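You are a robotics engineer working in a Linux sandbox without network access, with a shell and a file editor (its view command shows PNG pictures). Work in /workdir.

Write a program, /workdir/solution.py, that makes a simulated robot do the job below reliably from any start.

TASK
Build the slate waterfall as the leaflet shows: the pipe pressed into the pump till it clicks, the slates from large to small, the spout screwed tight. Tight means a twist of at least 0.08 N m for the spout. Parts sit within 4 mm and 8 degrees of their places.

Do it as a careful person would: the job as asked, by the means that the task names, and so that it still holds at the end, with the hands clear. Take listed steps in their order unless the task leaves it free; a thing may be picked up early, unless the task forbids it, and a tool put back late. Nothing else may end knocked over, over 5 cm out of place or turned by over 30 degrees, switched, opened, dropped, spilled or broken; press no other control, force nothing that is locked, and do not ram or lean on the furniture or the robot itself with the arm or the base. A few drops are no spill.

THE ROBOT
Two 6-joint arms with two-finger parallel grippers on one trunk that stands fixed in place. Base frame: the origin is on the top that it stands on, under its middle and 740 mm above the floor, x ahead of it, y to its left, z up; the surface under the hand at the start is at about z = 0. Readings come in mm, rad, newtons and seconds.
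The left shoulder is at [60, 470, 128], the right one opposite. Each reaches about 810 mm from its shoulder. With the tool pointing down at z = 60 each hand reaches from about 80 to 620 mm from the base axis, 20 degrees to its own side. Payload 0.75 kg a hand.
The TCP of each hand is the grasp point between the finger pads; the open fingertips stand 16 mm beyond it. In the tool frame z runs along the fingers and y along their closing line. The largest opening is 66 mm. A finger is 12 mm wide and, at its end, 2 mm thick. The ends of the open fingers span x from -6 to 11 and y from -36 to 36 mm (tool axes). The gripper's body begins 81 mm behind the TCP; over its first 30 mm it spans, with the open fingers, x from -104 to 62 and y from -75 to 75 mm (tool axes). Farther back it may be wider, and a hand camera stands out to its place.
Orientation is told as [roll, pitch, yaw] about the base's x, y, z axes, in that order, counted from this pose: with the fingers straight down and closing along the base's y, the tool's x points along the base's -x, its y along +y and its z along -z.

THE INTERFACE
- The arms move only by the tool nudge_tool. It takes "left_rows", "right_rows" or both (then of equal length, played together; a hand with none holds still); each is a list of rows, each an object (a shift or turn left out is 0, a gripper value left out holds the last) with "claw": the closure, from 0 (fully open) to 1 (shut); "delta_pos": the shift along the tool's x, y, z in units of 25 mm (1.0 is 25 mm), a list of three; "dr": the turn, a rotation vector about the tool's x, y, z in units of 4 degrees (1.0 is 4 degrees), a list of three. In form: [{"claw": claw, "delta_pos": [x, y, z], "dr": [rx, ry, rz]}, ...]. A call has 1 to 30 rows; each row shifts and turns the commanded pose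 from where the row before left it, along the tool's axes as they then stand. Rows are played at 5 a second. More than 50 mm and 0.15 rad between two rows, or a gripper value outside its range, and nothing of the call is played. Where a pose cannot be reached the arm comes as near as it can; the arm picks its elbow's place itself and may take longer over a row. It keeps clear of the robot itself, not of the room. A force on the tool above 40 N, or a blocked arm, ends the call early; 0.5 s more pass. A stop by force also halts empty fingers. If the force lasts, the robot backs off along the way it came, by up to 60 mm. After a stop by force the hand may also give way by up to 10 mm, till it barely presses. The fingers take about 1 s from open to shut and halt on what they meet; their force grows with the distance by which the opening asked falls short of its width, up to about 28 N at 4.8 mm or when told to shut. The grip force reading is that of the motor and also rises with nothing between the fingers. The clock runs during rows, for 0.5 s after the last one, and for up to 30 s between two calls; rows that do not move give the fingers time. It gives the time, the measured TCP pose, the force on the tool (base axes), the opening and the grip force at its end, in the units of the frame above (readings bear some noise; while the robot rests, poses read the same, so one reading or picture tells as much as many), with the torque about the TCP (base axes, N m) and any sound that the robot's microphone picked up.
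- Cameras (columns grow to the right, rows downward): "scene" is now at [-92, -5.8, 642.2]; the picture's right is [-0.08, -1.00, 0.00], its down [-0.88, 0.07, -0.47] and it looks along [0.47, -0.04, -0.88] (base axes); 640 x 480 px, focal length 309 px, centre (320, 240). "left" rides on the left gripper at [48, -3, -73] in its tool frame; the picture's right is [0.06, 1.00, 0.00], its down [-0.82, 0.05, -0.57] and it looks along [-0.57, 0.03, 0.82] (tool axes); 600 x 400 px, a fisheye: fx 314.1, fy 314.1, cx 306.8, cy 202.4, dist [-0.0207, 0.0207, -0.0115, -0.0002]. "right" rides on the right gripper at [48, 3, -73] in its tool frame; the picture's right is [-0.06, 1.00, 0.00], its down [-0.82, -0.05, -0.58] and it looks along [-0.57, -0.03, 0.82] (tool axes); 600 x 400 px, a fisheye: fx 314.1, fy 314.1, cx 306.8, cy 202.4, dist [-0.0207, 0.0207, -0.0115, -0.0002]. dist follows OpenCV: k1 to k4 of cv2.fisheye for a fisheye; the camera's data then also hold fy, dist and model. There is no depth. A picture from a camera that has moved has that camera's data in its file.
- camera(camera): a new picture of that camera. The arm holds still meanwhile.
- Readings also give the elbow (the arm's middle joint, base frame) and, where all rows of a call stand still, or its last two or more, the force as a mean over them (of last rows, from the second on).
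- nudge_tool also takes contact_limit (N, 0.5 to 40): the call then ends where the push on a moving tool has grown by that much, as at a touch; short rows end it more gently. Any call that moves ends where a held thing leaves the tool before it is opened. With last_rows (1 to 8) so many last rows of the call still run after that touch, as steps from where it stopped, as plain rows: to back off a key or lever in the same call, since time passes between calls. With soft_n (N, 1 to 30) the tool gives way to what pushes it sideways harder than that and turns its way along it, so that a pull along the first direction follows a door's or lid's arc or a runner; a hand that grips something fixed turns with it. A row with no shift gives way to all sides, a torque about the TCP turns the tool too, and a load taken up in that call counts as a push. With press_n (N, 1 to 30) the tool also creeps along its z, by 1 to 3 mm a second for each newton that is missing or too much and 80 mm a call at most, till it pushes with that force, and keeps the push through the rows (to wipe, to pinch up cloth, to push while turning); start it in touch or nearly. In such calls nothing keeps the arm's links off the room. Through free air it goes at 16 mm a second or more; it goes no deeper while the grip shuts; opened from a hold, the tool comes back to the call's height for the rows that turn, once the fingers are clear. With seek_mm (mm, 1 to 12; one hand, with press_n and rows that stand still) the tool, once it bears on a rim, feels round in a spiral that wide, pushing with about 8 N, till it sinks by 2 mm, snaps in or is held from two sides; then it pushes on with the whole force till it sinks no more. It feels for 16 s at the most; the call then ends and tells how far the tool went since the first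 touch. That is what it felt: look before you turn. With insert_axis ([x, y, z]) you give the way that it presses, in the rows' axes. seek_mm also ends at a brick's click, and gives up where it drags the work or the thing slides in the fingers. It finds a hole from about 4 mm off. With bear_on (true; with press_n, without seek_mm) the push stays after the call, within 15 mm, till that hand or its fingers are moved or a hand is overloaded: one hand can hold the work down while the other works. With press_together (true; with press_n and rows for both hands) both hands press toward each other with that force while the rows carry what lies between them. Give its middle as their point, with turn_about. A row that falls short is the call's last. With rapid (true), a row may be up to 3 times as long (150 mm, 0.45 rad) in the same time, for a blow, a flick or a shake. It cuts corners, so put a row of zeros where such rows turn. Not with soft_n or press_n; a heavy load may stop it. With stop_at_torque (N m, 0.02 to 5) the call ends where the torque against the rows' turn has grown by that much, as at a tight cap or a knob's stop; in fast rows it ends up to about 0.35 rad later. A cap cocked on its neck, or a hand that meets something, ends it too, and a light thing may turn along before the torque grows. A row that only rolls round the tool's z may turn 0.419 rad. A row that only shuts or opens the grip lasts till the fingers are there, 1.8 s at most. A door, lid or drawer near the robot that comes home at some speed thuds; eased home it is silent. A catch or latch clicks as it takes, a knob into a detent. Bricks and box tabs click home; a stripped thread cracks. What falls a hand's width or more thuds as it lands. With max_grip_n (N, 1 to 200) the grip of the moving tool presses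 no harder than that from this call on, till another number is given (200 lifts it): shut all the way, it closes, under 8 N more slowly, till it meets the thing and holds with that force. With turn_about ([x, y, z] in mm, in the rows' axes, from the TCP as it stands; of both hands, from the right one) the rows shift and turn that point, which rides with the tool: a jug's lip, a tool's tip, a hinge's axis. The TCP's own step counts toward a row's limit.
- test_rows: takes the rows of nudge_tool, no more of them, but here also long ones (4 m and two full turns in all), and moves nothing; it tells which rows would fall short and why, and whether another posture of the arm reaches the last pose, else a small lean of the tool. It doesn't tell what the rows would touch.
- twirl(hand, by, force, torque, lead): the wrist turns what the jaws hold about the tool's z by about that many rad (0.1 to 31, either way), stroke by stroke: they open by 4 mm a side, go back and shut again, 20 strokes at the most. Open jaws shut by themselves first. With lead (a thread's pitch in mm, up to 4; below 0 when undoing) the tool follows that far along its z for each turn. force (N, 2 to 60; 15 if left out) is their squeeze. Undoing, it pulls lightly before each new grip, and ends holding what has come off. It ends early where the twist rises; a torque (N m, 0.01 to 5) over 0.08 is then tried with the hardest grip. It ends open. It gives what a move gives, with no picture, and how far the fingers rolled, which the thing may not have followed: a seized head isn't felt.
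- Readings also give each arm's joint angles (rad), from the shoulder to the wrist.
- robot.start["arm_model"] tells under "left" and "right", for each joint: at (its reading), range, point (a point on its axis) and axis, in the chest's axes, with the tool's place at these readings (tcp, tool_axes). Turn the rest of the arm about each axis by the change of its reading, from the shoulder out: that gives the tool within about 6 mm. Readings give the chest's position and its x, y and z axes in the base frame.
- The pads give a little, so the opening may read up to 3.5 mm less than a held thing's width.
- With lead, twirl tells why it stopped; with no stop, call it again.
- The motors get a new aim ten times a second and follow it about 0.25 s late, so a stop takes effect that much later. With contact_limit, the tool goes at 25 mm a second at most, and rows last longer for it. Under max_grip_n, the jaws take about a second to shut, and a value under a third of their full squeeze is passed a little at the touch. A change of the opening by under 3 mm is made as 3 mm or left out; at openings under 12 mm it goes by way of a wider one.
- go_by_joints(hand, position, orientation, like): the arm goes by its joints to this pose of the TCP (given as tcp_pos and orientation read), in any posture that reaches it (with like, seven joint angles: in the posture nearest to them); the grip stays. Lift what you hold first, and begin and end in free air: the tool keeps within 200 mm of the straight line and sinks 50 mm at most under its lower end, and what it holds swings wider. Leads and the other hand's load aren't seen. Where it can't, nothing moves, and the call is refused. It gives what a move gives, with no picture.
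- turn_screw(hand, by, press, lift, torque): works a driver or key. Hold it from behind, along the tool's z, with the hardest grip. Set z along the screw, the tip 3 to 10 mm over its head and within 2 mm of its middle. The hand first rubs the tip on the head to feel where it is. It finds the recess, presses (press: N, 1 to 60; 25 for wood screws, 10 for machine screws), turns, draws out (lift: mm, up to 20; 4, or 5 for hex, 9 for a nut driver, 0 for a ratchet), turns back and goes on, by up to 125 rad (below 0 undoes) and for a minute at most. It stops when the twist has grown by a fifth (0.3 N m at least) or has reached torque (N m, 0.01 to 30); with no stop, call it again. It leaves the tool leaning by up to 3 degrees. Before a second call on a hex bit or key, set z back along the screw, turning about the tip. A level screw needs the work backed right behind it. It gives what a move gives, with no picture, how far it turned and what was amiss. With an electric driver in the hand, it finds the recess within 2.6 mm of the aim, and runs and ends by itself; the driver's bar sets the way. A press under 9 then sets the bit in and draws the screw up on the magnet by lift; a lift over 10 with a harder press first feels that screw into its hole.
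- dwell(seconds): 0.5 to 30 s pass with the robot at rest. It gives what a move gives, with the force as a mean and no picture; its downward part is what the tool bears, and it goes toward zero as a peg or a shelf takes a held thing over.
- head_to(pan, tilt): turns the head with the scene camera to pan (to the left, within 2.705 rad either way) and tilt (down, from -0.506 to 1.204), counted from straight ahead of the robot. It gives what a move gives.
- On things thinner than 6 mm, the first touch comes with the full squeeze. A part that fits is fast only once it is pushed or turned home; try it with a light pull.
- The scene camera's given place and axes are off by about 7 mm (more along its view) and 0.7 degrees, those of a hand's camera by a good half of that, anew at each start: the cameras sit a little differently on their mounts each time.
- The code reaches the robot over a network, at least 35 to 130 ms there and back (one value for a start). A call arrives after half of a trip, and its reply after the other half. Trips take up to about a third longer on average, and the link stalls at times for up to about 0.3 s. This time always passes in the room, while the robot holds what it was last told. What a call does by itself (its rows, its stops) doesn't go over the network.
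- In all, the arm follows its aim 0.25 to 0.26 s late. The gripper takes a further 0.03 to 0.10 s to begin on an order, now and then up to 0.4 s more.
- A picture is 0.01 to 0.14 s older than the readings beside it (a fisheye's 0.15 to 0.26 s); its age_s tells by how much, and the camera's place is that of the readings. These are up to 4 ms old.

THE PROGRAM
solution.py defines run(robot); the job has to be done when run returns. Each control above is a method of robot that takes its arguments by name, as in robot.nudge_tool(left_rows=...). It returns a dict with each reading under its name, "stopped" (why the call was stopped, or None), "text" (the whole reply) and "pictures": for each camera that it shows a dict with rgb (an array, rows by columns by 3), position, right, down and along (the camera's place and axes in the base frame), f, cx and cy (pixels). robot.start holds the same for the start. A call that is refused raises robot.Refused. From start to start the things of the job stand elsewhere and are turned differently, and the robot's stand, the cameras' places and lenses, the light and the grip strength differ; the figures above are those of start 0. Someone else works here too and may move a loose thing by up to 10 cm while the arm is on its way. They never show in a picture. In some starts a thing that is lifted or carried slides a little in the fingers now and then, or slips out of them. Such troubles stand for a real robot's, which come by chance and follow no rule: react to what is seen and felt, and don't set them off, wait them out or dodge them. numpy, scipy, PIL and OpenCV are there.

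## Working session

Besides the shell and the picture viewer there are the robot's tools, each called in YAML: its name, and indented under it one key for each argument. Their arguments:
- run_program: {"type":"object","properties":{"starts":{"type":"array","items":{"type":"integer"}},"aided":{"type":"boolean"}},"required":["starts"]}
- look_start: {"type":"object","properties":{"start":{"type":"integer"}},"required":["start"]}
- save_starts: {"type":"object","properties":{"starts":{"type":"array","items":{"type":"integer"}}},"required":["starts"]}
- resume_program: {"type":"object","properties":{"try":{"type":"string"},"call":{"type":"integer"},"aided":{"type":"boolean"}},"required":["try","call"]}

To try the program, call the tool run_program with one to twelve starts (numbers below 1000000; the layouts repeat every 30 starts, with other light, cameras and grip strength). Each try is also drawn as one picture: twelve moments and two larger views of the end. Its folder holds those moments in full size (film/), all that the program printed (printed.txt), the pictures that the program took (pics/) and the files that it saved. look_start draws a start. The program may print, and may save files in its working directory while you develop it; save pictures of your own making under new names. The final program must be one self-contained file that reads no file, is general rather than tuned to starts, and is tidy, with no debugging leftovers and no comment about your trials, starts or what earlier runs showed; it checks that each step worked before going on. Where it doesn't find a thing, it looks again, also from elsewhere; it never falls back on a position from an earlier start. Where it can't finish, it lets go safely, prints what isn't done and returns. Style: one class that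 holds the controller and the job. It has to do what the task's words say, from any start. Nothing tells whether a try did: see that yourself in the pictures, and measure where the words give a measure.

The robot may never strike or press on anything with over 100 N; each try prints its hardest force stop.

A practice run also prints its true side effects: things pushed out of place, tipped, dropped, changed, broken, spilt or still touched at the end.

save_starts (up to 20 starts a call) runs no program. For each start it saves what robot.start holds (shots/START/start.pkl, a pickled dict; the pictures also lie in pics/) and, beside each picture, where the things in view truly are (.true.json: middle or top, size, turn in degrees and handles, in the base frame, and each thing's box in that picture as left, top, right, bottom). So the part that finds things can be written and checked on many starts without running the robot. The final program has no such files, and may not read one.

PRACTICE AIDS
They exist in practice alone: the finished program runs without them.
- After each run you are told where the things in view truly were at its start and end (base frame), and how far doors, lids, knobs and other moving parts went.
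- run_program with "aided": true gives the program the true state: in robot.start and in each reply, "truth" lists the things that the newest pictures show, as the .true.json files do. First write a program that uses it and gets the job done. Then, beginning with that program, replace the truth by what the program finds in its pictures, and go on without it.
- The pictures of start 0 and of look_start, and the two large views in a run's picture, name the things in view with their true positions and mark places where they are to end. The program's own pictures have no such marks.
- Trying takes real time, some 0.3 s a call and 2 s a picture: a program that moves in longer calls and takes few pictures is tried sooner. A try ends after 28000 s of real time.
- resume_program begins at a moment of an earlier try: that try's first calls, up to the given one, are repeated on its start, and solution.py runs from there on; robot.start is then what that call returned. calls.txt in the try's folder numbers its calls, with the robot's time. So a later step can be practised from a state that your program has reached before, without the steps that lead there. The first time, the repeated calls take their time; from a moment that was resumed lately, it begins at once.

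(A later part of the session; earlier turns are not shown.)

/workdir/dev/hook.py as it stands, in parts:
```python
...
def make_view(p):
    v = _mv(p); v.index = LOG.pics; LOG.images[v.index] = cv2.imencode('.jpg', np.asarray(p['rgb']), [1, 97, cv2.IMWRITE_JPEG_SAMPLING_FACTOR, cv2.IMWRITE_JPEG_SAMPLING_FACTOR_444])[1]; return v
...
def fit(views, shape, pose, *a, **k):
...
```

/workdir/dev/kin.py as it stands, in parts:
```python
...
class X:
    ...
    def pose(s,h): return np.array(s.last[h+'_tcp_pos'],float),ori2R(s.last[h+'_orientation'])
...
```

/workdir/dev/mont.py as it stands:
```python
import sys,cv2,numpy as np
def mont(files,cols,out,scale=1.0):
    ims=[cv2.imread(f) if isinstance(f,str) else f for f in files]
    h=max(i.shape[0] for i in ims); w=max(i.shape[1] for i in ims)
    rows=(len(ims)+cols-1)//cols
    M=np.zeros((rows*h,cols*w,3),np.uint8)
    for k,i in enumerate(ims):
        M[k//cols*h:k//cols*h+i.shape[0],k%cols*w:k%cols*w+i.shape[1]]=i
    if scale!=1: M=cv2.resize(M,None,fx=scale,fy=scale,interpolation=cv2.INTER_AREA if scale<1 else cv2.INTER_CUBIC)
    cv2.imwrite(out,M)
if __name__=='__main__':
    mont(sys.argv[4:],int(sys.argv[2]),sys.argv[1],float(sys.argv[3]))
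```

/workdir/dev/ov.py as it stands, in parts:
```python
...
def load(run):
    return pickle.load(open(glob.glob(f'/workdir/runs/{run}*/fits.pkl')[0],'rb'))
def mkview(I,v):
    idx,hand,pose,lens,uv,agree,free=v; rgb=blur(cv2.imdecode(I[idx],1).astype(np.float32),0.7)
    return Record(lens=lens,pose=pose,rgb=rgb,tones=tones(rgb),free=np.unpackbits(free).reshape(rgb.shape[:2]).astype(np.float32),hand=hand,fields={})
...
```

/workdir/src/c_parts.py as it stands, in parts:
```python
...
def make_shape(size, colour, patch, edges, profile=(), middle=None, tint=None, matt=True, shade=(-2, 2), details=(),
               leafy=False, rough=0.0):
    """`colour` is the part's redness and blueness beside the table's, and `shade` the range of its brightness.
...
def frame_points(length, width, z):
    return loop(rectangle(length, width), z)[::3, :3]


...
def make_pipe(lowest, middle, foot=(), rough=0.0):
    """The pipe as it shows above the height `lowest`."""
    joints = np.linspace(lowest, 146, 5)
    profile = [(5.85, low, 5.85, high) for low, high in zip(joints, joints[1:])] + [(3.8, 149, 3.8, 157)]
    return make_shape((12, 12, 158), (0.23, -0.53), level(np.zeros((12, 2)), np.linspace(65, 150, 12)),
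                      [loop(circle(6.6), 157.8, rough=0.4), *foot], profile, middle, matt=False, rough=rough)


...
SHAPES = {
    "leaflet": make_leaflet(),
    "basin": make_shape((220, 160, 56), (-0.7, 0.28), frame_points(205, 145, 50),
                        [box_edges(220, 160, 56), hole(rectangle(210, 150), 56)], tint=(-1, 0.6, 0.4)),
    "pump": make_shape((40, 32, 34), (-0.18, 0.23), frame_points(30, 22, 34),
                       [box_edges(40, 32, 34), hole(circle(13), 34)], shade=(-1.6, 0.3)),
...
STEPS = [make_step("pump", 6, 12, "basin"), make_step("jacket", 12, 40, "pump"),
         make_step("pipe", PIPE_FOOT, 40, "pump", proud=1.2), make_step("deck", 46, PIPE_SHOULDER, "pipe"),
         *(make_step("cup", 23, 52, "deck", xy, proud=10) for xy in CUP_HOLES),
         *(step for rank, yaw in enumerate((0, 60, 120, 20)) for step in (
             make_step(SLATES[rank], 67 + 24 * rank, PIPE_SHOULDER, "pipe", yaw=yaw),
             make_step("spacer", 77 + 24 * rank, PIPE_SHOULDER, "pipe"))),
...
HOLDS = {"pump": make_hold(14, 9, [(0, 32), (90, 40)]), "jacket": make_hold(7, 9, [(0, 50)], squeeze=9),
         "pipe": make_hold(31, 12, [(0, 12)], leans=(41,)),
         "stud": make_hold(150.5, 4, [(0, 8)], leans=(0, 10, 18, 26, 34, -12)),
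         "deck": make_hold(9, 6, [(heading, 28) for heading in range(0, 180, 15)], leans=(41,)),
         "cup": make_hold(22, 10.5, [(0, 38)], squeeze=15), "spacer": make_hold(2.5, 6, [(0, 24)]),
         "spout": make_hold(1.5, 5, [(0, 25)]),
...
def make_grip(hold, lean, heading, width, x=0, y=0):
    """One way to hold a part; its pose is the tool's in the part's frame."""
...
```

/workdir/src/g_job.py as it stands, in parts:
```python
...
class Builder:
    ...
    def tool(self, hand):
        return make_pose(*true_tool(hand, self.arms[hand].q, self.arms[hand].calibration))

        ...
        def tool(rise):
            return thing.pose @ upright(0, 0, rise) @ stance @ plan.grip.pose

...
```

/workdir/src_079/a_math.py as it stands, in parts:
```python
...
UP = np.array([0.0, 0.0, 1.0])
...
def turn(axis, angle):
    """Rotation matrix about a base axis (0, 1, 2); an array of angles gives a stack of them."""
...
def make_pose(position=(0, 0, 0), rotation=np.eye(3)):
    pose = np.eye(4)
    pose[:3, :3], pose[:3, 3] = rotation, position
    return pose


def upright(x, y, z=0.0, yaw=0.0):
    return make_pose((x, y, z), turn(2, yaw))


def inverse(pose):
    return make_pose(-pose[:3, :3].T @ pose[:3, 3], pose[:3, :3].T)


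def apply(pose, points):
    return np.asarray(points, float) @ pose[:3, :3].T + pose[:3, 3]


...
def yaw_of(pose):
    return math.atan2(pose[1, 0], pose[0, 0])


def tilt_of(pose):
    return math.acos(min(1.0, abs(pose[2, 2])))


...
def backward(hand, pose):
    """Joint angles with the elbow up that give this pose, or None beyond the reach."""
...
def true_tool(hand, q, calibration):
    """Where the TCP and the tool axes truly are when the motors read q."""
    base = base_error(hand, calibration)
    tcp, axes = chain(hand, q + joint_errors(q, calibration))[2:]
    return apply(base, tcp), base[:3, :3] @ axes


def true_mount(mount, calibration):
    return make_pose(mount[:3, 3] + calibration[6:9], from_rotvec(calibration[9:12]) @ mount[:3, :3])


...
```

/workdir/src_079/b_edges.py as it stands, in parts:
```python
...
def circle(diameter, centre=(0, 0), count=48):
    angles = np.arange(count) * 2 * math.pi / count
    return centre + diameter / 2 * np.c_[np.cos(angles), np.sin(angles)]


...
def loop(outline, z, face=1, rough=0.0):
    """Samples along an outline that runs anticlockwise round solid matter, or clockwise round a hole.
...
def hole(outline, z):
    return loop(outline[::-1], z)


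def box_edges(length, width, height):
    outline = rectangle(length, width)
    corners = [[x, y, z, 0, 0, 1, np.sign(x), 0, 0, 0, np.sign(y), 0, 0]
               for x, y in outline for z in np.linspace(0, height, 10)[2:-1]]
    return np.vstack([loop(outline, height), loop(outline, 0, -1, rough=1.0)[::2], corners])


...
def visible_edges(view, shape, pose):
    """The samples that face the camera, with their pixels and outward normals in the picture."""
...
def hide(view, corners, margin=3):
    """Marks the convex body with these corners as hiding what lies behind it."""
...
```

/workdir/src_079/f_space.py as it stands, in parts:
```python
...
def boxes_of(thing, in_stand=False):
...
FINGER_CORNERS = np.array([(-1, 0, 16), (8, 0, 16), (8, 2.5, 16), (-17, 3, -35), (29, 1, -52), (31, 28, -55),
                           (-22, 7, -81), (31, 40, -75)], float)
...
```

```bash
cd /workdir/dev && cat lib.py | head -20; cat > pipeset.py <<'E'
from lib import *
from ov import mkview
out=[]
for p in sorted(glob.glob('/workdir/runs/0[78]*/fits.pkl')+glob.glob('/workdir/runs/066*/fits.pkl')):
    try: F,I=pickle.load(open(p,'rb'))
    except Exception as e: continue
    seen={}
    for n,f in enumerate(F):
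        if f['kind']=='held pipe' and f['who'] in('check_hold','fitted','sight_foot'):
            v=f['views'][0]
            if v[0] not in seen:
                seen[v[0]]=1
                out.append(dict(run=p.split('/')[-2],n=n,t=f['t'],who=f['who'],v=v,img=I[v[0]],tool=f['tools'][v[1]],start=f['start'],args=f['args']))
pickle.dump(out,open('/tmp/pipeset.pkl','wb')); print(len(out))
E
python3 pipeset.py; for r in 070_start216 070_start242 075_start319 076_start323 079_start338 082_start348; do echo $r; awk '/install ======== pipe/,/install ======== deck/' ../runs/$r/log.txt | grep -E "check_hold|foot|insert|enter|TROUBLE" | sed -E 's/[0-9]+:[-0-9.,]+\|-?[0-9]+ //g' | cut -c1-170; done
```

```text
import glob,pickle,sys
sys.path.insert(0,'/workdir/dev')
from mont import mont
for _f in sorted(glob.glob('/workdir/src/[a-z]_*.py')): exec(compile(open(_f).read(),_f,'exec'))
np.set_printoptions(precision=2,suppress=True,linewidth=170)
def truth_of(L):
    T={}
    for l in L:
        for t in l.get('truth',[]): T[(t['name'],tuple(t['centre']))]=t
    return list(T.values())
def tpose(t): return upright(t['centre'][0],t['centre'][1],t['foot_top_z'][0],math.radians(t['yaw']))
def draw(view,items,scale=1,crop=None):
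    im=cv2.resize(np.uint8(np.clip(view.rgb[:,:,::-1]*(0.6+0.4*view.free[...,None]),0,255)),None,fx=scale,fy=scale,interpolation=cv2.INTER_CUBIC)
    for shape,pose,col in items:
        for u,v in visible_edges(view,shape,pose)[1]:
            if abs(u)<2000 and abs(v)<2000: cv2.circle(im,(int(((u+.5)*scale-.5)*16),int(((v+.5)*scale-.5)*16)),10,col,-1,cv2.LINE_AA,4)
    if crop is not None:
        c,r=crop; im=cv2.getRectSubPix(im,(int(2*r*scale),int(2*r*scale)),(float(c[0]*scale),float(c[1]*scale)))
    return np.ascontiguousarray(im[::-1,::-1]) if view.lens.dist is not None else im
def read_pose(r,h):
213
070_start216
 479 check_hold -> #198 sup 0.90 moved [-0.  -0.4  0.9] [ 0.1 -0.  -0. ] at (283.7 528.3 100.3 y-75.3 t0.2) w10.5
 486 check_hold -> #199 sup 0.90 moved [-0. -0. -0.] [ 0. -0. -0.] at (334.0 193.2 98.1 y-103.6 t0.4) w10.5
 489 check_hold -> #200 sup 0.90 moved [-0.  0.  0.] [ 0.  0. -0.] at (334.3 193.4 68.5 y-103.5 t0.4) w10.5
 498 foot excess 0.5 #204 0.90 moved [ 0.4 -0.2 -0.5] [-0.3 -0.5  0. ]
 503 foot excess -0.0 #209 0.92 moved [-0.4  0.1  0. ] [ 0.1  0.5 -0. ]
 508 foot excess 0.1 #214 0.94 moved [ 0.4  0.  -0.1] [ 0.  -0.6 -0. ]
 512 foot excess -0.2 #219 0.94 moved [-0.2  0.   0.2] [ 0.1  0.3 -0. ]
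 517 foot excess 0.1 #223 0.90 moved [ 0.1  0.  -0.1] [ 0.  -0.2  0. ]
 521 enter -> True after 4 steps: 36:0.4,0.1,-0.1|3
 523 insert -> True rel (1.0 1.0 1.1 y0.1 t0.7)
070_start242
 274 check_hold -> #124 sup 0.90 moved [-0.  -0.2 -1.3] [ 0.3 -0.  -0. ] at (222.2 358.6 98.7 y-135.3 t0.8) w10.5
 280 check_hold -> #125 sup 0.90 moved [ 0. -0. -0.] [-0. -0. -0.] at (289.3 10.2 98.5 y-116.0 t0.5) w10.5
 282 check_hold -> #126 sup 0.90 moved [ 0. -0.  0.] [-0. -0.  0.] at (290.5 11.7 68.3 y-115.8 t0.6) w10.5
 291 foot excess -1.7 #132 0.87 moved [-2.  -0.1  1.8] [-0.2  2.6  0. ]
 295 foot excess 0.3 #134 0.92 moved [ 0.5  0.1 -0.3] [ 0.1 -0.6  0. ]
 300 foot excess 0.1 #141 0.92 moved [-0.7  0.1 -0.1] [0.2 0.9 0. ]
 304 foot excess -0.1 #148 0.82 moved [0.3 0.  0.1] [ 0.1 -0.4  0. ]
 308 foot excess -0.1 #152 0.88 moved [-0.5 -0.   0.1] [-0.1  0.7  0. ]
 312 foot excess -0.3 #154 0.92 moved [-0.4 -0.1  0.3] [-0.1  0.6  0. ]
 317 foot excess 0.5 #159 0.92 moved [ 0.8  0.1 -0.5] [ 0.1 -1.   0. ]
 321 foot excess 0.0 #164 0.96 moved [-0.1 -0.  -0. ] [-0.1  0.2  0. ]
 321 enter -> False after 0 steps: 
 321 insert -> False rel (-0.2 0.1 23.3 y-0.4 t0.3)
 326 check_hold -> #169 sup 0.90 moved [ 0. -0.  0.] [-0.  0. -0.] at (290.2 12.7 66.5 y-116.3 t0.7) w10.5
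 334 enter -> True after 5 steps: 33:0.2,0.3,-0.8|2
 336 insert -> True rel (0.7 0.7 1.2 y-0.1 t0.4)
075_start319
 353 check_hold -> #222 sup 0.70 moved [  0.   -0.1 -11.8] [-0.1 -0.  -0. ] at (269.6 377.7 88.4 y90.1 t0.2) w10.5
 359 check_hold -> #223 sup 0.70 moved [-0.  0. -0.] [-0.  0. -0.] at (368.5 27.7 97.9 y30.2 t0.3) w10.5
 362 check_hold -> #224 sup 0.70 moved [ 0.  0. -0.] [-0. -0.  0.] at (369.3 30.1 67.8 y30.1 t0.3) w10.5
 370 foot excess 0.4 #229 0.75 moved [ 2.1 -0.1 -0.3] [-0.1 -2.8 -0. ]
 374 foot excess 0.1 #236 0.74 moved [2.8 0.1 0. ] [ 0.2 -3.7  0. ]
 379 foot excess 0.0 #238 0.68 moved [-1.8  0.   0. ] [-0.2  2.4  0. ]
 383 foot excess 0.7 #246 0.71 moved [ 1.9  0.1 -0.7] [ 0.1 -2.5  0. ]
 388 foot excess -0.6 #251 0.69 moved [2.4 0.1 0.7] [ 0.1 -3.2  0. ]
 392 foot excess -0.5 #252 0.69 moved [-0.4 -0.1  0.5] [-0.1  0.5 -0. ]
 396 foot excess 10.3 #260 0.76 moved [ -5.   -0.1 -10. ] [-0.1  6.7  0. ]
 399 enter -> True after 3 steps: 38:-0.5,1.2,-2.0|3
 401 insert -> True rel (0.9 -0.2 3.3 y0.2 t0.4)
076_start323
 385 check_hold -> #226 sup 0.90 moved [-0.  -0.3  0.1] [ 0.1 -0.  -0. ] at (206.5 365.4 99.3 y75.2 t0.3) w10.6
 398 check_hold -> #227 sup 0.90 moved [ 0. -0. -0.] [-0. -0. -0.] at (305.7 83.9 97.9 y-120.5 t0.6) w10.6
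 401 check_hold -> #228 sup 0.90 moved [-0. -0.  0.] [-0. -0. -0.] at (304.7 84.6 67.8 y-120.5 t0.7) w10.6
 409 foot excess -0.1 #234 0.76 moved [ 0.4 -0.   0.1] [ 0.3 -0.5 -0. ]
 413 foot excess -0.6 #240 0.81 moved [-0.6 -0.1  0.6] [-0.4  0.7 -0. ]
 417 foot excess 0.4 #245 0.82 moved [ 0.3  0.  -0.4] [-0.  -0.3 -0. ]
 422 foot excess 0.1 #249 0.92 moved [-0.1  0.  -0.1] [ 0.3  0.2 -0. ]
 426 foot excess 0.0 #254 0.88 moved [-0.1 -0.1 -0. ] [-0.3  0.1  0. ]
 430 foot excess -0.1 #258 0.76 moved [0.  0.1 0.1] [ 0.6 -0.1  0. ]
 435 foot excess -0.1 #261 0.84 moved [-0.1 -0.1  0.1] [-0.5  0.2  0. ]
 439 foot excess 0.1 #266 0.88 moved [ 0.2 -0.  -0.1] [-0.1 -0.3 -0. ]
 439 enter -> False after 0 steps: 
 439 insert -> False rel (-0.6 -0.7 23.2 y0.1 t0.1)
 444 check_hold -> #271 sup 0.90 moved [ 0. -0. -0.] [ 0. -0.  0.] at (305.7 85.0 69.0 y-121.1 t0.6) w10.6
 451 enter -> True after 4 steps: 36:-0.1,0.5,-1.1|2
 453 insert -> True rel (0.5 0.2 1.3 y-0.0 t0.4)
079_start338
 468 check_hold -> #282 sup 0.90 moved [ 0.  -0.2  1.1] [-0. -0. -0.] at (178.9 256.4 100.6 y-135.1 t0.3) w10.4
 473 check_hold -> #283 sup 0.90 moved [ 0. -0. -0.] [-0.  0.  0.] at (330.1 -33.2 98.1 y-117.2 t0.3) w10.6
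 476 check_hold -> #284 sup 0.90 moved [ 0. -0. -0.] [0. 0. 0.] at (330.1 -32.8 68.0 y-117.3 t0.3) w10.6
 484 foot excess 0.5 #290 0.90 moved [ 1.1 -0.  -0.4] [-0.  -1.4  0. ]
 488 foot excess -0.3 #295 0.88 moved [-0.4  0.   0.3] [ 0.   0.6 -0. ]
 492 foot excess 0.4 #297 0.93 moved [ 0.4 -0.  -0.4] [ 0.  -0.6 -0. ]
 497 foot excess -0.4 #302 0.96 moved [-0.7 -0.   0.5] [-0.1  1.   0. ]
 501 foot excess 0.5 #308 0.95 moved [ 0.6  0.  -0.5] [ 0.  -0.8 -0. ]
 504 enter -> True after 4 steps: 36:-0.2,0.5,-0.9|1
 506 insert -> True rel (0.8 0.8 1.6 y0.1 t0.5)
082_start348
 309 check_hold -> #169 sup 0.90 moved [ 0.   0.1 -2.1] [ 0.3 -0.   0. ] at (170.9 325.2 97.3 y60.2 t0.4) w10.6
 323 check_hold -> #170 sup 0.90 moved [-0. -0. -0.] [-0.  0. -0.] at (298.2 41.4 98.7 y-116.6 t0.5) w10.6
 326 check_hold -> #171 sup 0.90 moved [ 0. -0.  0.] [-0. -0.  0.] at (298.6 42.3 67.6 y-116.4 t0.8) w10.6
 337 foot excess -1.9 #175 0.74 moved [-3.  -0.5  2. ] [-0.8  3.9  0. ]
 341 foot excess -0.3 #181 0.76 moved [-0.1 -0.   0.3] [0.1 0.1 0. ]
 346 foot excess -0.4 #188 0.79 moved [-0.7 -0.1  0.4] [-0.1  0.9 -0. ]
 350 enter -> True after 4 steps: 36:-0.5,0.2,-0.8|3
 352 insert -> True rel (1.4 0.5 1.5 y0.1 t0.6)
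```

```bash
cd /workdir/dev && cat > pipefit.py <<'E'
from lib import *
from ov import mkview
import json,io
D=pickle.load(open('/tmp/pipeset.pkl','rb'))
grip=make_grip(HOLDS['pipe'],41,0,12); nominal=inverse(grip.pose)
def views():
    for d in D:
        V=mkview({d['v'][0]:d['img']},d['v']); V.pose=inverse(d['tool'])@V.pose
        yield d['run'],int(d['t']),V,inverse(d['tool'])@d['start']
    # the failed run, with the mount of the repeat
    d=[d for d in D if d['run'].startswith('084')][0]
    for n in "294 299 302 316 321 333 338 351 360 374 381 395 403 417 426 441 450 469 477".split():
        rgb=cv2.imread(f'/workdir/runs/083_start357/pics/{n}_left.png')[:,:,::-1]
        V=mkview({d['v'][0]:cv2.imencode('.png',rgb)[1]},d['v']); V.pose=inverse(d['tool'])@V.pose
        yield '083',int(n),V,inverse(d['tool'])@d['start']
def rel(p):
    r=inverse(nominal)@p; a=apply(r,43*UP)-43*UP
    return math.degrees(math.atan2(r[0,2],r[2,2])),a
if __name__=='__main__':
    sh=make_pipe(3,43,[loop(circle(11.7),2,-1)]*2,rough=0.0)
    last=None
    for run,t,V,start in views():
        res=[fit([V],sh,nominal@make_pose((0,0,43+dz),turn(1,a))@upright(0,0,-43),[1,1,6,0.03,0.2,0],(6,4,3,2,2)) for a in (0,.12,-.12,.3,-.3) for dz in (0,-6)]
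        b=max(res,key=lambda r:r.support); s,a=rel(b.pose)
        if run!=last: print('\n'+run,end=' '); last=run
        print("| %.1f x%.1f z%.1f s%.2f"%(s,a[0],a[2],b.support),end=' ')
E
python3 pipefit.py | cut -c1-260
```

```text
066_start188 | 0.4 x0.3 z1.7 s0.97 | -0.2 x-0.5 z2.0 s0.94 | -0.6 x0.2 z1.2 s0.93 | -0.7 x0.2 z1.2 s0.90 
066_start191 | -1.0 x-0.1 z0.1 s0.97 | -2.2 x0.2 z-0.8 s0.94 | -2.4 x0.3 z-1.0 s0.94 
066_start197 | -0.8 x0.2 z0.4 s0.97 | -10.4 x-0.5 z-5.1 s0.88 | -1.0 x0.5 z0.1 s0.92 
066_start211 | -0.8 x-0.6 z-0.9 s0.97 | -1.1 x-0.3 z-1.4 s0.82 | -0.9 x-0.5 z-0.9 s0.90 
066_start213 | -1.2 x0.1 z-0.3 s0.97 | 0.1 x-0.3 z0.6 s0.91 | -0.8 x0.5 z-0.5 s0.89 
066_start214 | 0.4 x0.4 z1.0 s0.97 | -2.5 x0.5 z-0.9 s0.93 | -2.1 x0.2 z-0.3 s0.95 
070_start216 | 0.9 x1.3 z-0.2 s0.94 | -1.3 x0.0 z-0.4 s0.88 | -0.6 x-0.0 z0.2 s0.92 | 0.0 x0.1 z0.3 s0.88 | -0.4 x0.2 z-0.4 s0.88 | -0.4 x0.1 z-0.1 s0.88 | -5.1 x-1.8 z-1.2 s0.92 | 0.1 x0.3 z0.1 s0.88 
070_start217 | -1.5 x-0.5 z-0.2 s0.95 | -9.2 x-0.3 z-5.1 s0.83 | -1.6 x0.5 z-0.9 s0.90 
070_start219 | -0.5 x-0.2 z0.1 s0.96 | -2.2 x1.0 z-2.2 s0.91 | -1.1 x0.3 z-0.8 s0.93 
070_start220 | 1.5 x-0.6 z2.1 s0.92 | -6.5 x-1.5 z-1.8 s0.88 | -1.6 x-0.3 z0.3 s0.88 
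070_start240 | -0.5 x0.2 z0.3 s0.97 | 0.9 x-1.2 z2.2 s0.97 | -0.5 x0.4 z0.2 s0.94 
070_start242 | -1.1 x-0.4 z-1.3 s0.95 | -1.5 x-0.9 z-1.2 s0.85 | -2.0 x-0.4 z-1.7 s0.92 | -1.1 x-0.3 z-1.5 s0.86 | -3.2 x-0.7 z-2.2 s0.92 | -1.4 x-0.3 z-2.1 s0.86 | 0.1 x-0.2 z-1.1 s0.85 | -1.4 x-0.4 z-2.1 s0.92 | -1.6 x-0.4 z-2.1 s0.90 | 0.1 x-0.3 z-1.0 s0.86
070_start260 | -0.4 x0.0 z-0.2 s0.97 | 0.2 x-0.1 z0.2 s0.81 | -5.2 x-1.1 z-2.2 s0.88 
070_start265 | -1.5 x-0.8 z-1.5 s0.97 | -2.8 x0.4 z-3.4 s0.89 | -1.9 x-0.4 z-2.0 s0.92 
072_start308 | 0.8 x0.3 z1.2 s0.97 | -0.3 x-0.8 z1.4 s0.85 | -1.3 x-0.1 z0.4 s0.91 
072_start309 | 0.8 x-0.1 z-0.4 s0.95 | -3.9 x0.9 z-4.0 s0.95 | -2.3 x0.2 z-2.4 s0.97 
072_start310 | -2.0 x-0.9 z0.3 s0.97 | -6.7 x-1.3 z-2.6 s0.86 | -0.9 x-0.3 z0.4 s0.88 
072_start311 | -1.3 x0.1 z-0.1 s0.97 | -2.5 x-0.2 z-0.7 s0.86 | -3.1 x-0.4 z-0.7 s0.89 | -2.2 x-0.3 z-0.6 s0.91 | -1.6 x-0.3 z-0.2 s0.91 | -2.3 x-0.4 z-0.6 s0.89 
072_start312 | -2.9 x-0.3 z-2.8 s0.95 | -4.9 x-0.1 z-4.3 s0.78 | -3.9 x-0.7 z-3.1 s0.81 
072_start313 | -1.0 x-0.9 z-0.5 s0.95 | 0.9 x-0.4 z0.1 s0.88 | 0.4 x0.0 z-0.4 s0.89 
072_start314 | -0.1 x-0.3 z-0.7 s0.94 | -2.2 x-1.0 z-1.5 s0.85 | -0.7 x-0.3 z-1.1 s0.87 
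075_start315 | -1.6 x-0.5 z0.0 s0.96 | -0.6 x-0.7 z-1.6 s0.88 | -0.3 x-1.1 z-0.8 s0.94 | 0.8 x-0.4 z-1.8 s0.92 | 1.1 x-0.5 z-1.4 s0.91 
075_start316 | -3.0 x-1.5 z-0.7 s0.97 | 0.3 x-0.1 z-0.1 s0.78 | -0.9 x0.0 z-0.7 s0.88 
075_start317 | -1.4 x-0.3 z-1.2 s0.97 | -2.4 x0.3 z-2.2 s0.97 | -3.0 x0.6 z-2.6 s0.87 
075_start318 | -1.1 x0.1 z-1.9 s0.97 | -0.0 x-0.1 z-3.7 s0.83 | 2.2 x-0.6 z-1.7 s0.90 | 5.6 x-0.7 z-7.5 s0.90 | 1.6 x-0.5 z-4.2 s0.78 
075_start319 | -4.3 x-1.7 z-14.1 s0.73 | -5.1 x-1.4 z-7.6 s0.67 | -5.9 x0.2 z-11.2 s0.70 | -5.9 x0.1 z-7.8 s0.72 | -5.7 x-0.4 z-7.0 s0.74 | -4.9 x-2.9 z-15.7 s0.85 | -7.5 x-0.7 z-5.5 s0.74 | -8.6 x-0.9 z-4.0 s0.74 | -10.6 x-1.4 z-5.7 s0.71 | -9.3 x-0.9 z-6.1 s
075_start320 | 0.9 x-0.1 z-0.4 s0.95 | -0.9 x-0.3 z-1.4 s0.83 | -4.8 x-0.6 z-3.2 s0.83 | -4.6 x-1.4 z-2.2 s0.85 
075_start321 | -2.4 x-0.9 z-0.4 s0.89 | -0.5 x-0.1 z-0.2 s0.82 | -3.3 x0.0 z-1.6 s0.78 
075_start322 | -0.7 x0.2 z0.7 s0.97 | 0.6 x0.0 z1.5 s0.87 | 0.3 x0.3 z1.2 s0.92 | -0.2 x0.6 z0.8 s0.88 | 1.3 x0.1 z-6.8 s0.88 
076_start323 | -0.3 x0.8 z-0.1 s0.97 | -11.5 x0.3 z-7.0 s0.77 | -6.6 x-1.9 z-1.3 s0.86 | -7.4 x-1.1 z-2.5 s0.86 | -7.9 x-0.9 z-3.4 s0.90 | -4.2 x0.2 z-1.7 s0.85 | -5.3 x-0.5 z-1.8 s0.83 | -7.7 x-1.0 z-3.2 s0.88 | -7.5 x-1.1 z-2.9 s0.86 | -4.6 x-0.5 z-1.3 s0.83
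076_start324 | -0.6 x0.6 z-0.8 s0.97 | -2.8 x-0.2 z-1.6 s0.80 | -3.4 x-0.3 z-1.7 s0.92 
076_start325 | -0.5 x-0.5 z0.1 s0.97 | -3.6 x1.2 z-3.2 s0.93 | -1.4 x-0.4 z-1.8 s0.90 
076_start326 | -0.5 x-0.1 z-0.3 s0.95 | -3.0 x-0.3 z-1.7 s0.87 | -4.6 x-1.9 z-1.1 s0.94 
076_start327 | 0.9 x-0.0 z0.4 s0.95 | -1.8 x0.0 z-2.9 s0.88 | -1.3 x-0.2 z-2.3 s0.95 
076_start328 | -1.0 x-0.1 z0.8 s0.97 | -0.1 x-0.3 z1.6 s0.90 | -0.4 x-0.2 z1.3 s0.93 
076_start329 | -1.1 x0.1 z0.3 s0.97 | 6.1 x0.2 z3.8 s0.79 | -3.2 x0.1 z-1.0 s0.81 
076_start335 | -0.6 x-0.4 z0.3 s0.95 | -0.2 x-0.3 z0.4 s0.91 | -1.3 x-0.4 z-0.1 s0.85 
079_start336 | -2.2 x0.3 z-1.7 s0.86 | -4.0 x-0.7 z-2.0 s0.79 | -4.1 x-2.3 z-0.4 s0.87 
079_start337 | 6.7 x0.4 z-2.0 s0.66 | -2.9 x1.2 z-1.2 s0.94 | -2.0 x0.6 z-0.0 s0.91 
079_start338 | -2.1 x0.3 z1.1 s0.97 | 0.7 x0.1 z2.4 s0.88 | -0.9 x0.5 z1.5 s0.86 | -7.7 x-1.8 z-0.3 s0.85 | -5.1 x-0.2 z-0.0 s0.90 | -1.0 x0.4 z1.7 s0.90 | -2.9 x-0.1 z1.1 s0.90 | -1.9 x0.4 z1.2 s0.89 
079_start339 | -1.0 x-0.8 z1.0 s0.95 | -1.4 x0.3 z-0.6 s0.92 | -0.8 x-0.0 z0.3 s0.92 
079_start340 | -1.3 x-0.9 z-0.8 s0.95 | -0.9 x-1.2 z-0.3 s0.95 | -2.1 x-1.7 z-2.2 s0.92 
079_start341 | -0.9 x0.4 z0.5 s0.97 | -5.3 x0.3 z-2.0 s0.79 | -7.0 x-1.5 z-1.5 s0.86 
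079_start342 | -2.3 x-0.1 z-0.5 s0.94 | -1.7 x-0.1 z-0.3 s0.82 | -1.3 x0.3 z-0.3 s0.80 | -0.8 x-0.4 z-4.1 s0.85 
079_start343 | -1.5 x-0.5 z-0.8 s0.93 | -1.8 x-0.1 z-1.4 s0.88 | -4.5 x-1.7 z-1.5 s0.92 
082_start337 | -1.3 x-0.0 z0.1 s0.93 | -2.6 x0.7 z-1.2 s0.92 | -2.5 x0.4 z-0.8 s0.95 
082_start344 | -1.4 x0.0 z0.5 s0.95 | 0.2 x0.3 z1.0 s0.89 | 1.7 x0.5 z1.8 s0.84 
082_start345 | -2.5 x-0.7 z-0.3 s0.97 | -2.0 x-0.1 z-0.7 s0.89 | -1.7 x-0.8 z0.3 s0.95 
082_start346 | 0.6 x0.7 z1.2 s0.94 | -3.6 x-0.8 z-0.2 s0.84 | -5.9 x-1.8 z-0.5 s0.93 | -2.9 x-0.1 z-0.4 s0.89 
082_start347 | -0.5 x0.0 z-0.4 s0.97 | -10.2 x-0.0 z-6.7 s0.87 | -1.0 x0.1 z-0.6 s0.92 
082_start348 | -2.9 x-1.6 z-1.6 s0.96 | 1.5 x-0.3 z-0.2 s0.80 | 1.8 x-0.1 z-0.0 s0.91 | 0.7 x-0.4 z-1.4 s0.87 | 0.1 x-0.3 z-1.6 s0.71 | -1.2 x-0.6 z-2.0 s0.85 
082_start349 | -3.0 x-0.8 z-0.6 s0.97 | -0.8 x0.3 z-0.5 s0.85 | -1.5 x0.7 z-1.1 s0.88 
082_start350 | -3.2 x-1.4 z-1.7 s0.97 | 0.1 x-0.5 z-1.1 s0.84 | -1.4 x-0.6 z-1.9 s0.87 
084_start357 | 0.9 x0.3 z0.9 s0.94 | -3.0 x0.7 z-2.1 s0.89 | -2.2 x0.1 z-0.8 s0.94 
083 | 0.7 x-0.3 z-0.8 s0.95 | -0.1 x0.3 z-4.0 s0.94 | 0.6 x-0.4 z-2.8 s0.91 | 14.8 x1.1 z0.6 s0.75 | 3.4 x-0.0 z-3.7 s0.72 | 19.6 x1.0 z0.8 s0.70 | 11.4 x0.1 z-1.1 s0.76 | 10.9 x-0.6 z-1.6 s0.85 | 12.5 x-0.3 z-1.1 s0.93 | 18.4 x-0.0 z0.1 s0.77 | 12.7 x-0.9 z-2
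```

```bash
cd /workdir/dev && ls ../runs/084_start357/*.pkl | head -8; sed -n '/^def make_view/,/^def /p' ../src/*.py | head -30; cat > p083.py <<'E'
from lib import *
import json,io
class U(pickle.Unpickler):
    def persistent_load(_, p): return None if p == "view" else STEPS[int(p[4:])]
    def find_class(s,m,n):
        if n=='Record' : return Record
        return super().find_class(m,n)
d=U(open(glob.glob('/workdir/runs/084_start357/ck_03_*.pkl')[0],'rb')).load()
arm=d['arms']['left']; built=d['built']
grip=make_grip(HOLDS['pipe'],41,0,12); nominal=inverse(grip.pose)
def view(n):
    j=json.load(open(f'/workdir/runs/083_start357/pics/{n}_left.json')); j['rgb']=cv2.imread(f'/workdir/runs/083_start357/pics/{n}_left.png')[:,:,::-1]
    v=make_view(j); q=backward('left',v.pose@inverse(arm.mount)); v.pose=true_mount(arm.mount,arm.calibration)
    for side in (1,-1): hide(v,(FINGER_CORNERS+(0,10.8/2,0))*(1,side,1),3)
    v.tool=make_pose(*true_tool('left',q,arm.calibration)); v.pose=v.tool@v.pose; return v
if __name__=='__main__':
  sh=make_pipe(3,43,[loop(circle(11.7),2,-1)]*2,rough=0.0)
  ims=[]
  for n in "299 302 316 321 333 338 351".split():
    v=view(n); pump=[b for b in built if b.kind=='pump'][0]
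    nom=v.tool@nominal
    r=fit([v],SHAPES['pump'],pump.pose,[2,2,0.5,0,0,0.03],(6,4,3,2,2),boxes_of(Record(kind='pipe',pose=nom)))
    res=[fit([v],sh,nom@make_pose((0,0,43+dz),turn(1,a))@upright(0,0,-43),[1,1,6,0.03,0.2,0],(6,4,3,2,2)) for a in (0,.12,-.12,.3,-.3) for dz in (0,-6)]
    b=max(res,key=lambda r:r.support)
    F=upright(*r.pose[:2,3],40,yaw_of(nom))
    print(n,'pump',r.pose[:3,3],'%.2f'%r.support,'nominal foot',(inverse(F)@nom)[:3,3],'tilt %.1f'%math.degrees(tilt_of(nom)),'fit foot',(inverse(F)@b.pose)[:3,3],'tilt %.1f'%math.degrees(tilt_of(b.pose)), '%.2f'%b.support)
    im=np.uint8(255*(v.rgb[:,:,::-1]/255)**.55); im=cv2.resize(im[:,200:400],None,fx=2.2,fy=2.2,interpolation=cv2.INTER_CUBIC)
    for s,p,c in (SHAPES['pump'],r.pose,(0,0,255)),(sh,nom,(255,0,255)):
        for u,w in visible_edges(v,s,p).uv: cv2.circle(im,(int(((u-200+.5)*2.2-.5)*16),int(((w+.5)*2.2-.5)*16)),14,c,-1,cv2.LINE_AA,4)
    ims.append(im)
  cv2.imwrite('/workdir/view/a.png',np.hstack(ims[1:5]))
E
python3 p083.py
```

```text
../runs/084_start357/ck_00_84.pkl
../runs/084_start357/ck_01_145.pkl
../runs/084_start357/ck_02_213.pkl
../runs/084_start357/ck_03_294.pkl
../runs/084_start357/ck_04_371.pkl
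../runs/084_start357/ck_05_435.pkl
../runs/084_start357/ck_06_636.pkl
../runs/084_start357/ck_07_700.pkl
def make_view(picture):
    lens = Record(fx=picture["f"], fy=picture.get("fy", picture["f"]), cx=picture["cx"], cy=picture["cy"],
                  dist=np.array(picture["dist"]) if picture.get("dist") is not None else None)
    axes = from_rotvec(to_rotvec(np.array([picture["right"], picture["down"], picture["along"]]).T))
    rgb = blur(np.asarray(picture["rgb"], np.float32), 0.7)
    free = np.zeros(rgb.shape[:2], np.float32)
    free[3:-3, 3:-3] = 1
    if lens.dist is not None:
        rows, columns = np.indices(free.shape)
        free[np.hypot(columns - lens.cx, rows - lens.cy) > 1.02 * lens.fx] = 0
    return Record(lens=lens, pose=make_pose(picture["position"], axes), rgb=rgb, tones=tones(rgb), free=free,
                  hand=None, q=None, fields={})


# ---------------------------------------------------------------- fitting the edges of a part to pictures
# A shape has a table of edge samples: point, tangent, the normals of the two faces that meet there,
# and how rough the edge is. Round parts also list the pieces of their profile (radius and height
# at both ends), whose flanks depend on the viewpoint. Both are given for the part as it stands upright;
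# `lay` is the pose of that upright frame in the shape's own.

def circle(diameter, centre=(0, 0), count=48):
299 pump [241.89 -29.63   6.47] 0.00 nominal foot [-0.22 -0.41 57.57] tilt 0.2 fit foot [ 0.07 -0.79 53.47] tilt 0.5 0.92
302 pump [241.36 -29.46   6.62] 0.78 nominal foot [-0.4   0.86 30.38] tilt 0.2 fit foot [-1.21  0.36 27.45] tilt 0.7 0.94
316 pump [241.95 -29.65   6.35] 0.69 nominal foot [ 3.86 -0.06 -0.36] tilt 1.4 fit foot [-6.77 -0.29  1.9 ] tilt 14.4 0.72
321 pump [241.47 -29.77   6.64] 0.78 nominal foot [-0.02  0.85 31.74] tilt 1.4 fit foot [-4.47  0.77 29.76] tilt 5.2 0.92
333 pump [241.79 -29.61   6.18] 0.69 nominal foot [ 3.07 -0.22 -0.52] tilt 1.3 fit foot [-4.72 -0.14  2.12] tilt 8.6 0.73
338 pump [241.35 -29.85   6.61] 0.70 nominal foot [-1.27 -0.47 28.99] tilt 1.5 fit foot [-8.51 -0.44 27.74] tilt 9.1 0.93
351 pump [241.92 -29.64   6.22] 0.63 nominal foot [ 2.06 -0.76 -0.4 ] tilt 1.9 fit foot [-6.75 -0.89 -1.43] tilt 10.0 0.85
```

View /workdir/view/a.png

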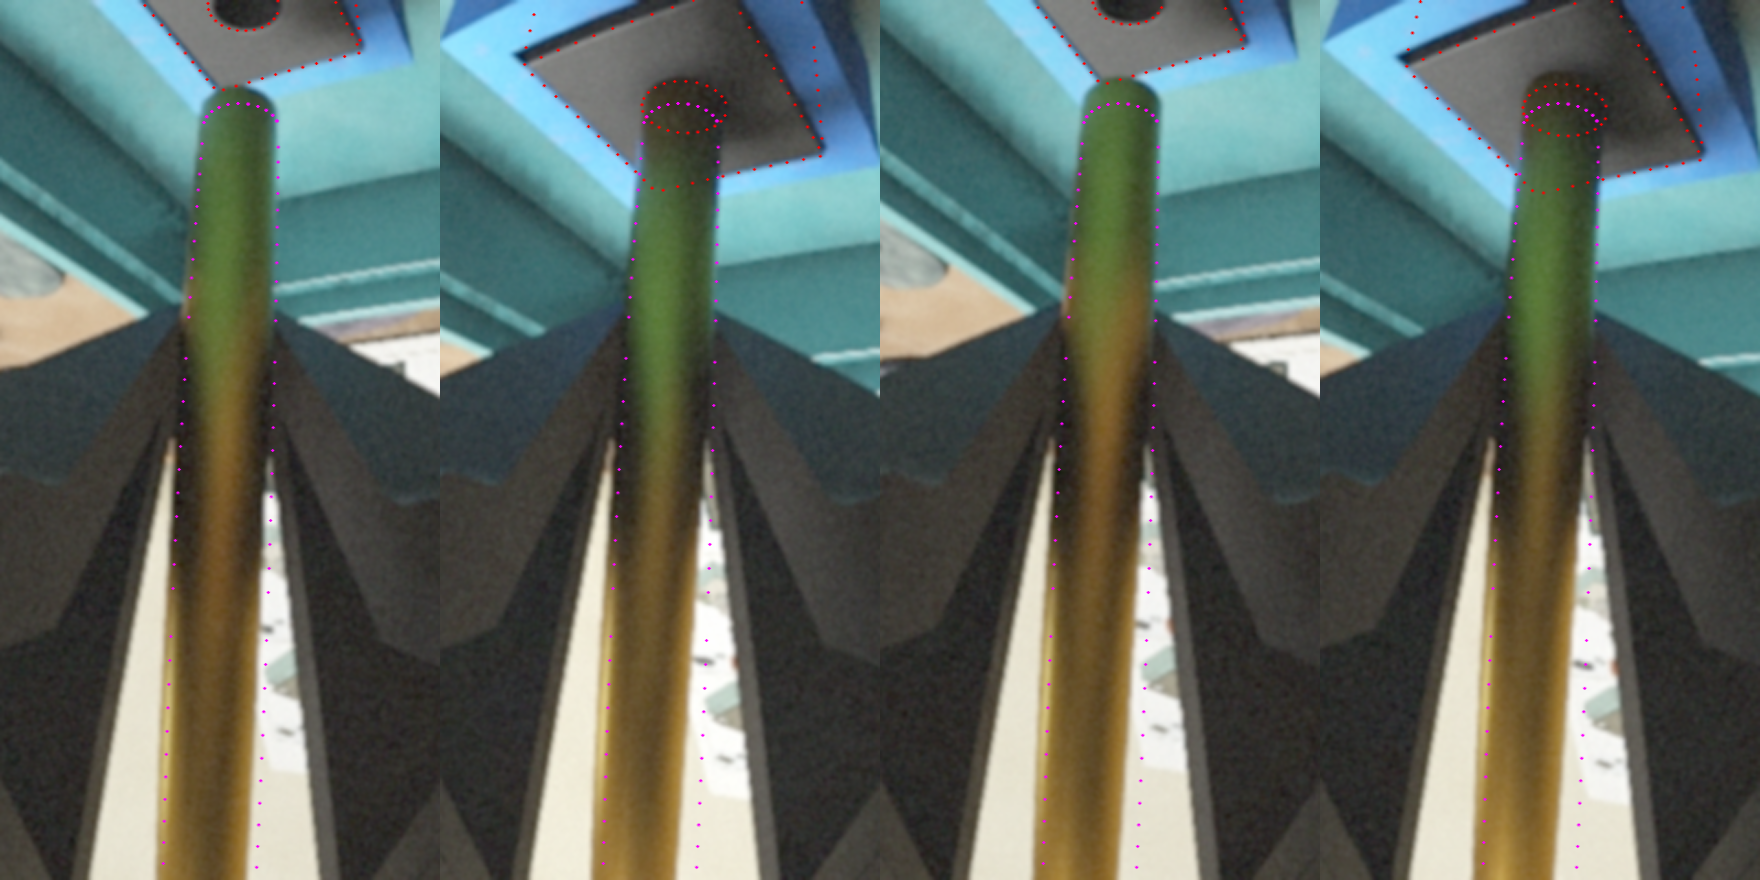

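```bash
cd /workdir/dev && cat > p083b.py <<'E'
from p083 import *
sh=make_pipe(3,43,[loop(circle(11.7),2,-1)]*2,rough=0.0)
st=make_shape((44,44,30),(-.16,.14),frame_points(32,32,30),[box_edges(44,44,30),hole(circle(13.4),30)],matt=False)
ims=[]
for n in "271 275 280 374 395 417".split():
    v=view(n); nom=v.tool@nominal
    rs=[fit([v],st,upright(245.6+dx,263.6+dy,0,math.radians(-103+a)),[3,3,0.3,0,0,0.1],(8,6,4,3,2,2)) for dx in(-2,0,2) for dy in (-2,0,2) for a in (-4,0,4)]
    r=max(rs,key=lambda r:r.support)
    res=[fit([v],sh,nom@make_pose((0,0,43+dz),turn(1,a))@upright(0,0,-43),[1,1,6,0.03,0.2,0],(6,4,3,2,2)) for a in (0,.12,-.12,.3,-.3) for dz in (0,-6)]
    b=max(res,key=lambda r:r.support); F=upright(*r.pose[:2,3],30,yaw_of(nom))
    print(n,'stand',r.pose[:3,3],'%.0f %.2f'%(math.degrees(yaw_of(r.pose)),r.support),'nominal foot',nom[:3,3],(inverse(F)@nom)[:3,3],'fit foot',(inverse(F)@b.pose)[:3,3],'tilt %.1f'%math.degrees(tilt_of(b.pose)))
E
python3 p083b.py; cd ..; for f in runs/07[5-9]*/log.txt runs/08*/log.txt; do awk '/install ======== pipe/,/install ======== deck/' $f | grep -E "enter -> True" -A1 | sed -E 's/^ *[0-9]+ //; s/after [0-9]+ steps: //' | sed -E 's/([0-9]+):[-0-9.]+,[-0-9.]+,([-0-9.]+)\|(-?[0-9]+)/\1:\2|\3/g' | tr '\n' ' ' | cut -c1-200; echo; done | grep .
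```

```text
271 stand [245.71 262.97  -0.03] -103 0.74 nominal foot [123.97 260.2  195.64] [-121.74    2.37  165.64] fit foot [-110.2     3.29  164.29] tilt 10.8
275 stand [245.3  261.78   0.08] -103 0.89 nominal foot [264.06 384.95 195.96] [-124.56    3.11  165.96] fit foot [-113.15    4.79  165.36] tilt 11.4
280 stand [245.26 262.97   0.03] -103 0.71 nominal foot [245.59 264.27  56.18] [-1.15 -0.67 26.18] fit foot [-4.24 -0.24 20.24] tilt 3.1
374 stand [244.84 263.98   0.09] -103 0.70 nominal foot [244.07 259.65  29.76] [ 3.6   2.52 -0.24] fit foot [-10.     1.46   1.72] tilt 17.4
395 stand [244.73 263.79   0.19] -103 0.70 nominal foot [245.02 260.41  29.98] [ 2.19  2.59 -0.02] fit foot [-12.01   1.2    1.49] tilt 19.2
417 stand [244.55 264.01   0.07] -103 0.65 nominal foot [242.77 258.75  27.53] [ 4.97  2.48 -2.47] fit foot [-10.07   0.61  -2.92] tilt 19.7
enter -> True 45:0.1|1 42:-0.2|2 38:-1.5|1 36:0.0|0 lower -> CONTACT 28:0.1|2 25:1.7|5 22:4.9|9 
enter -> True 45:-0.9|2 42:-0.1|3 38:-0.1|2 36:-1.1|1 lower -> CONTACT 28:0.0|2 25:0.2|2 22:3.2|6 
enter -> True 45:-0.1|-1 42:0.4|2 38:0.4|2 35:-0.0|1 lower -> CONTACT 28:-0.5|2 25:0.9|0 22:3.7|7 
enter -> True 45:-1.3|-2 42:1.6|1 38:-0.7|1 36:-1.7|1 lower -> CONTACT 28:0.7|2 25:1.9|3 22:5.0|8 
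enter -> True 45:-6.3|0 42:1.2|-0 38:-2.0|3 lower -> CONTACT 28:1.5|4 25:4.1|8 
enter -> True 45:0.2|-1 42:0.8|1 38:0.2|2 35:-0.3|1 lower -> CONTACT 28:0.6|2 25:1.1|3 22:3.9|9 
enter -> True 45:-1.3|-1 42:0.5|1 38:0.4|1 36:0.6|1 lower -> CONTACT 28:0.2|1 25:0.9|4 22:3.8|9 
enter -> True 45:-0.9|1 42:-2.0|1 38:0.5|0 35:0.6|1 lower -> CONTACT 28:2.8|2 25:2.0|3 22:4.8|8 
enter -> True 45:-0.7|-1 42:0.5|2 38:0.7|3 36:-1.1|2 lower -> CONTACT 28:-0.6|2 25:2.1|6 22:5.1|10 
enter -> True 45:-0.4|1 42:-0.4|1 38:0.1|1 35:0.3|2 lower -> CONTACT 28:0.6|1 25:1.8|3 22:4.5|10 
enter -> True 45:-1.7|-0 42:1.6|-1 38:1.0|3 36:0.8|3 lower -> CONTACT 28:0.7|2 25:1.5|5 22:4.5|7 
enter -> True 45:-0.8|-0 42:-0.6|2 38:0.2|2 35:-0.6|0 lower -> CONTACT 28:2.0|2 25:1.1|2 22:4.0|7 
enter -> True 45:-0.5|1 42:-0.3|2 38:-0.1|5 36:1.2|2 33:-0.2|2 lower -> CONTACT 28:0.4|2 25:0.5|2 22:2.7|7 
enter -> True 45:-0.4|1 42:1.1|0 38:-0.4|1 36:0.7|1 lower -> CONTACT 28:0.2|2 25:1.4|4 22:4.1|8 
enter -> True 45:-0.3|0 42:-0.5|2 38:0.9|4 36:-0.6|2 lower -> CONTACT 28:-0.8|1 25:1.7|8 22:4.6|9 
enter -> True 45:0.3|2 42:-0.7|2 38:-0.3|2 35:-0.7|1 lower -> CONTACT 28:0.8|1 25:0.5|5 22:3.4|8 
enter -> True 45:-0.6|-2 42:0.3|2 38:-0.4|3 36:-0.0|2 lower -> CONTACT 28:0.3|2 25:1.4|4 22:4.0|9 
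enter -> True 45:-0.4|1 42:0.4|1 38:0.3|2 36:-0.0|2 lower -> CONTACT 28:0.3|2 25:1.3|4 22:3.7|11 
enter -> True 45:0.4|-0 42:-0.1|1 38:1.1|2 36:-0.9|1 lower -> CONTACT 28:-0.4|-0 25:2.5|2 22:5.4|9 
enter -> True 45:-0.5|-1 42:-0.1|1 38:1.1|3 35:-1.4|2 lower -> CONTACT 28:-0.0|2 25:2.2|6 22:5.2|9 
enter -> True 45:-1.5|-0 42:1.7|0 38:0.1|2 36:1.3|2 33:1.0|2 lower -> CONTACT 28:-0.6|1 25:0.5|4 22:3.4|6 
enter -> True 45:-0.1|1 42:-0.7|2 38:0.2|1 36:-0.8|1 lower -> CONTACT 28:0.3|2 25:0.9|5 22:3.8|8 
enter -> True 45:0.7|-2 42:-0.5|2 38:-0.2|1 36:-0.2|3 lower -> CONTACT 28:0.7|2 25:1.7|6 22:4.7|7 
enter -> True 45:0.2|1 42:-0.2|1 38:0.3|2 36:0.1|2 lower -> CONTACT 28:0.7|2 25:1.3|6 22:4.2|9 
enter -> True 45:-0.6|2 42:-0.5|2 38:0.6|2 35:0.9|1 lower -> CONTACT 28:-1.0|1 25:0.4|2 22:3.2|7 
enter -> True 45:-1.0|-3 42:0.5|1 38:0.3|2 35:2.3|2 33:-0.2|2 lower -> CONTACT 28:0.2|2 25:1.4|2 22:4.2|6 
enter -> True 45:0.1|1 42:0.1|2 38:-0.1|2 35:0.2|2 lower -> CONTACT 28:-0.5|1 25:1.9|7 22:4.7|10 
enter -> True 45:0.1|1 42:-0.4|1 38:1.2|4 35:-0.1|0 lower -> CONTACT 28:-0.3|4 25:2.5|6 
enter -> True 45:-0.2|0 42:-0.4|1 38:-1.3|2 36:-0.0|-0 lower -> CONTACT 28:-0.1|2 25:2.0|5 22:4.7|12 
enter -> True 45:1.1|2 42:-0.6|-0 38:0.5|1 36:-0.8|3 lower -> CONTACT 28:0.5|1 25:2.5|4 22:5.3|8 
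enter -> True 45:2.0|0 42:-0.9|1 38:0.4|2 36:-2.2|1 lower -> CONTACT 28:0.1|2 25:1.5|4 22:4.3|7 
enter -> True 45:-0.7|2 42:-1.1|2 38:0.4|3 36:-0.6|1 lower -> CONTACT 28:0.5|2 25:2.0|3 22:4.9|7 
enter -> True 45:-0.7|-0 42:0.7|1 38:0.8|2 36:-1.4|3 lower -> CONTACT 28:1.1|2 25:1.2|3 22:4.2|6 
```

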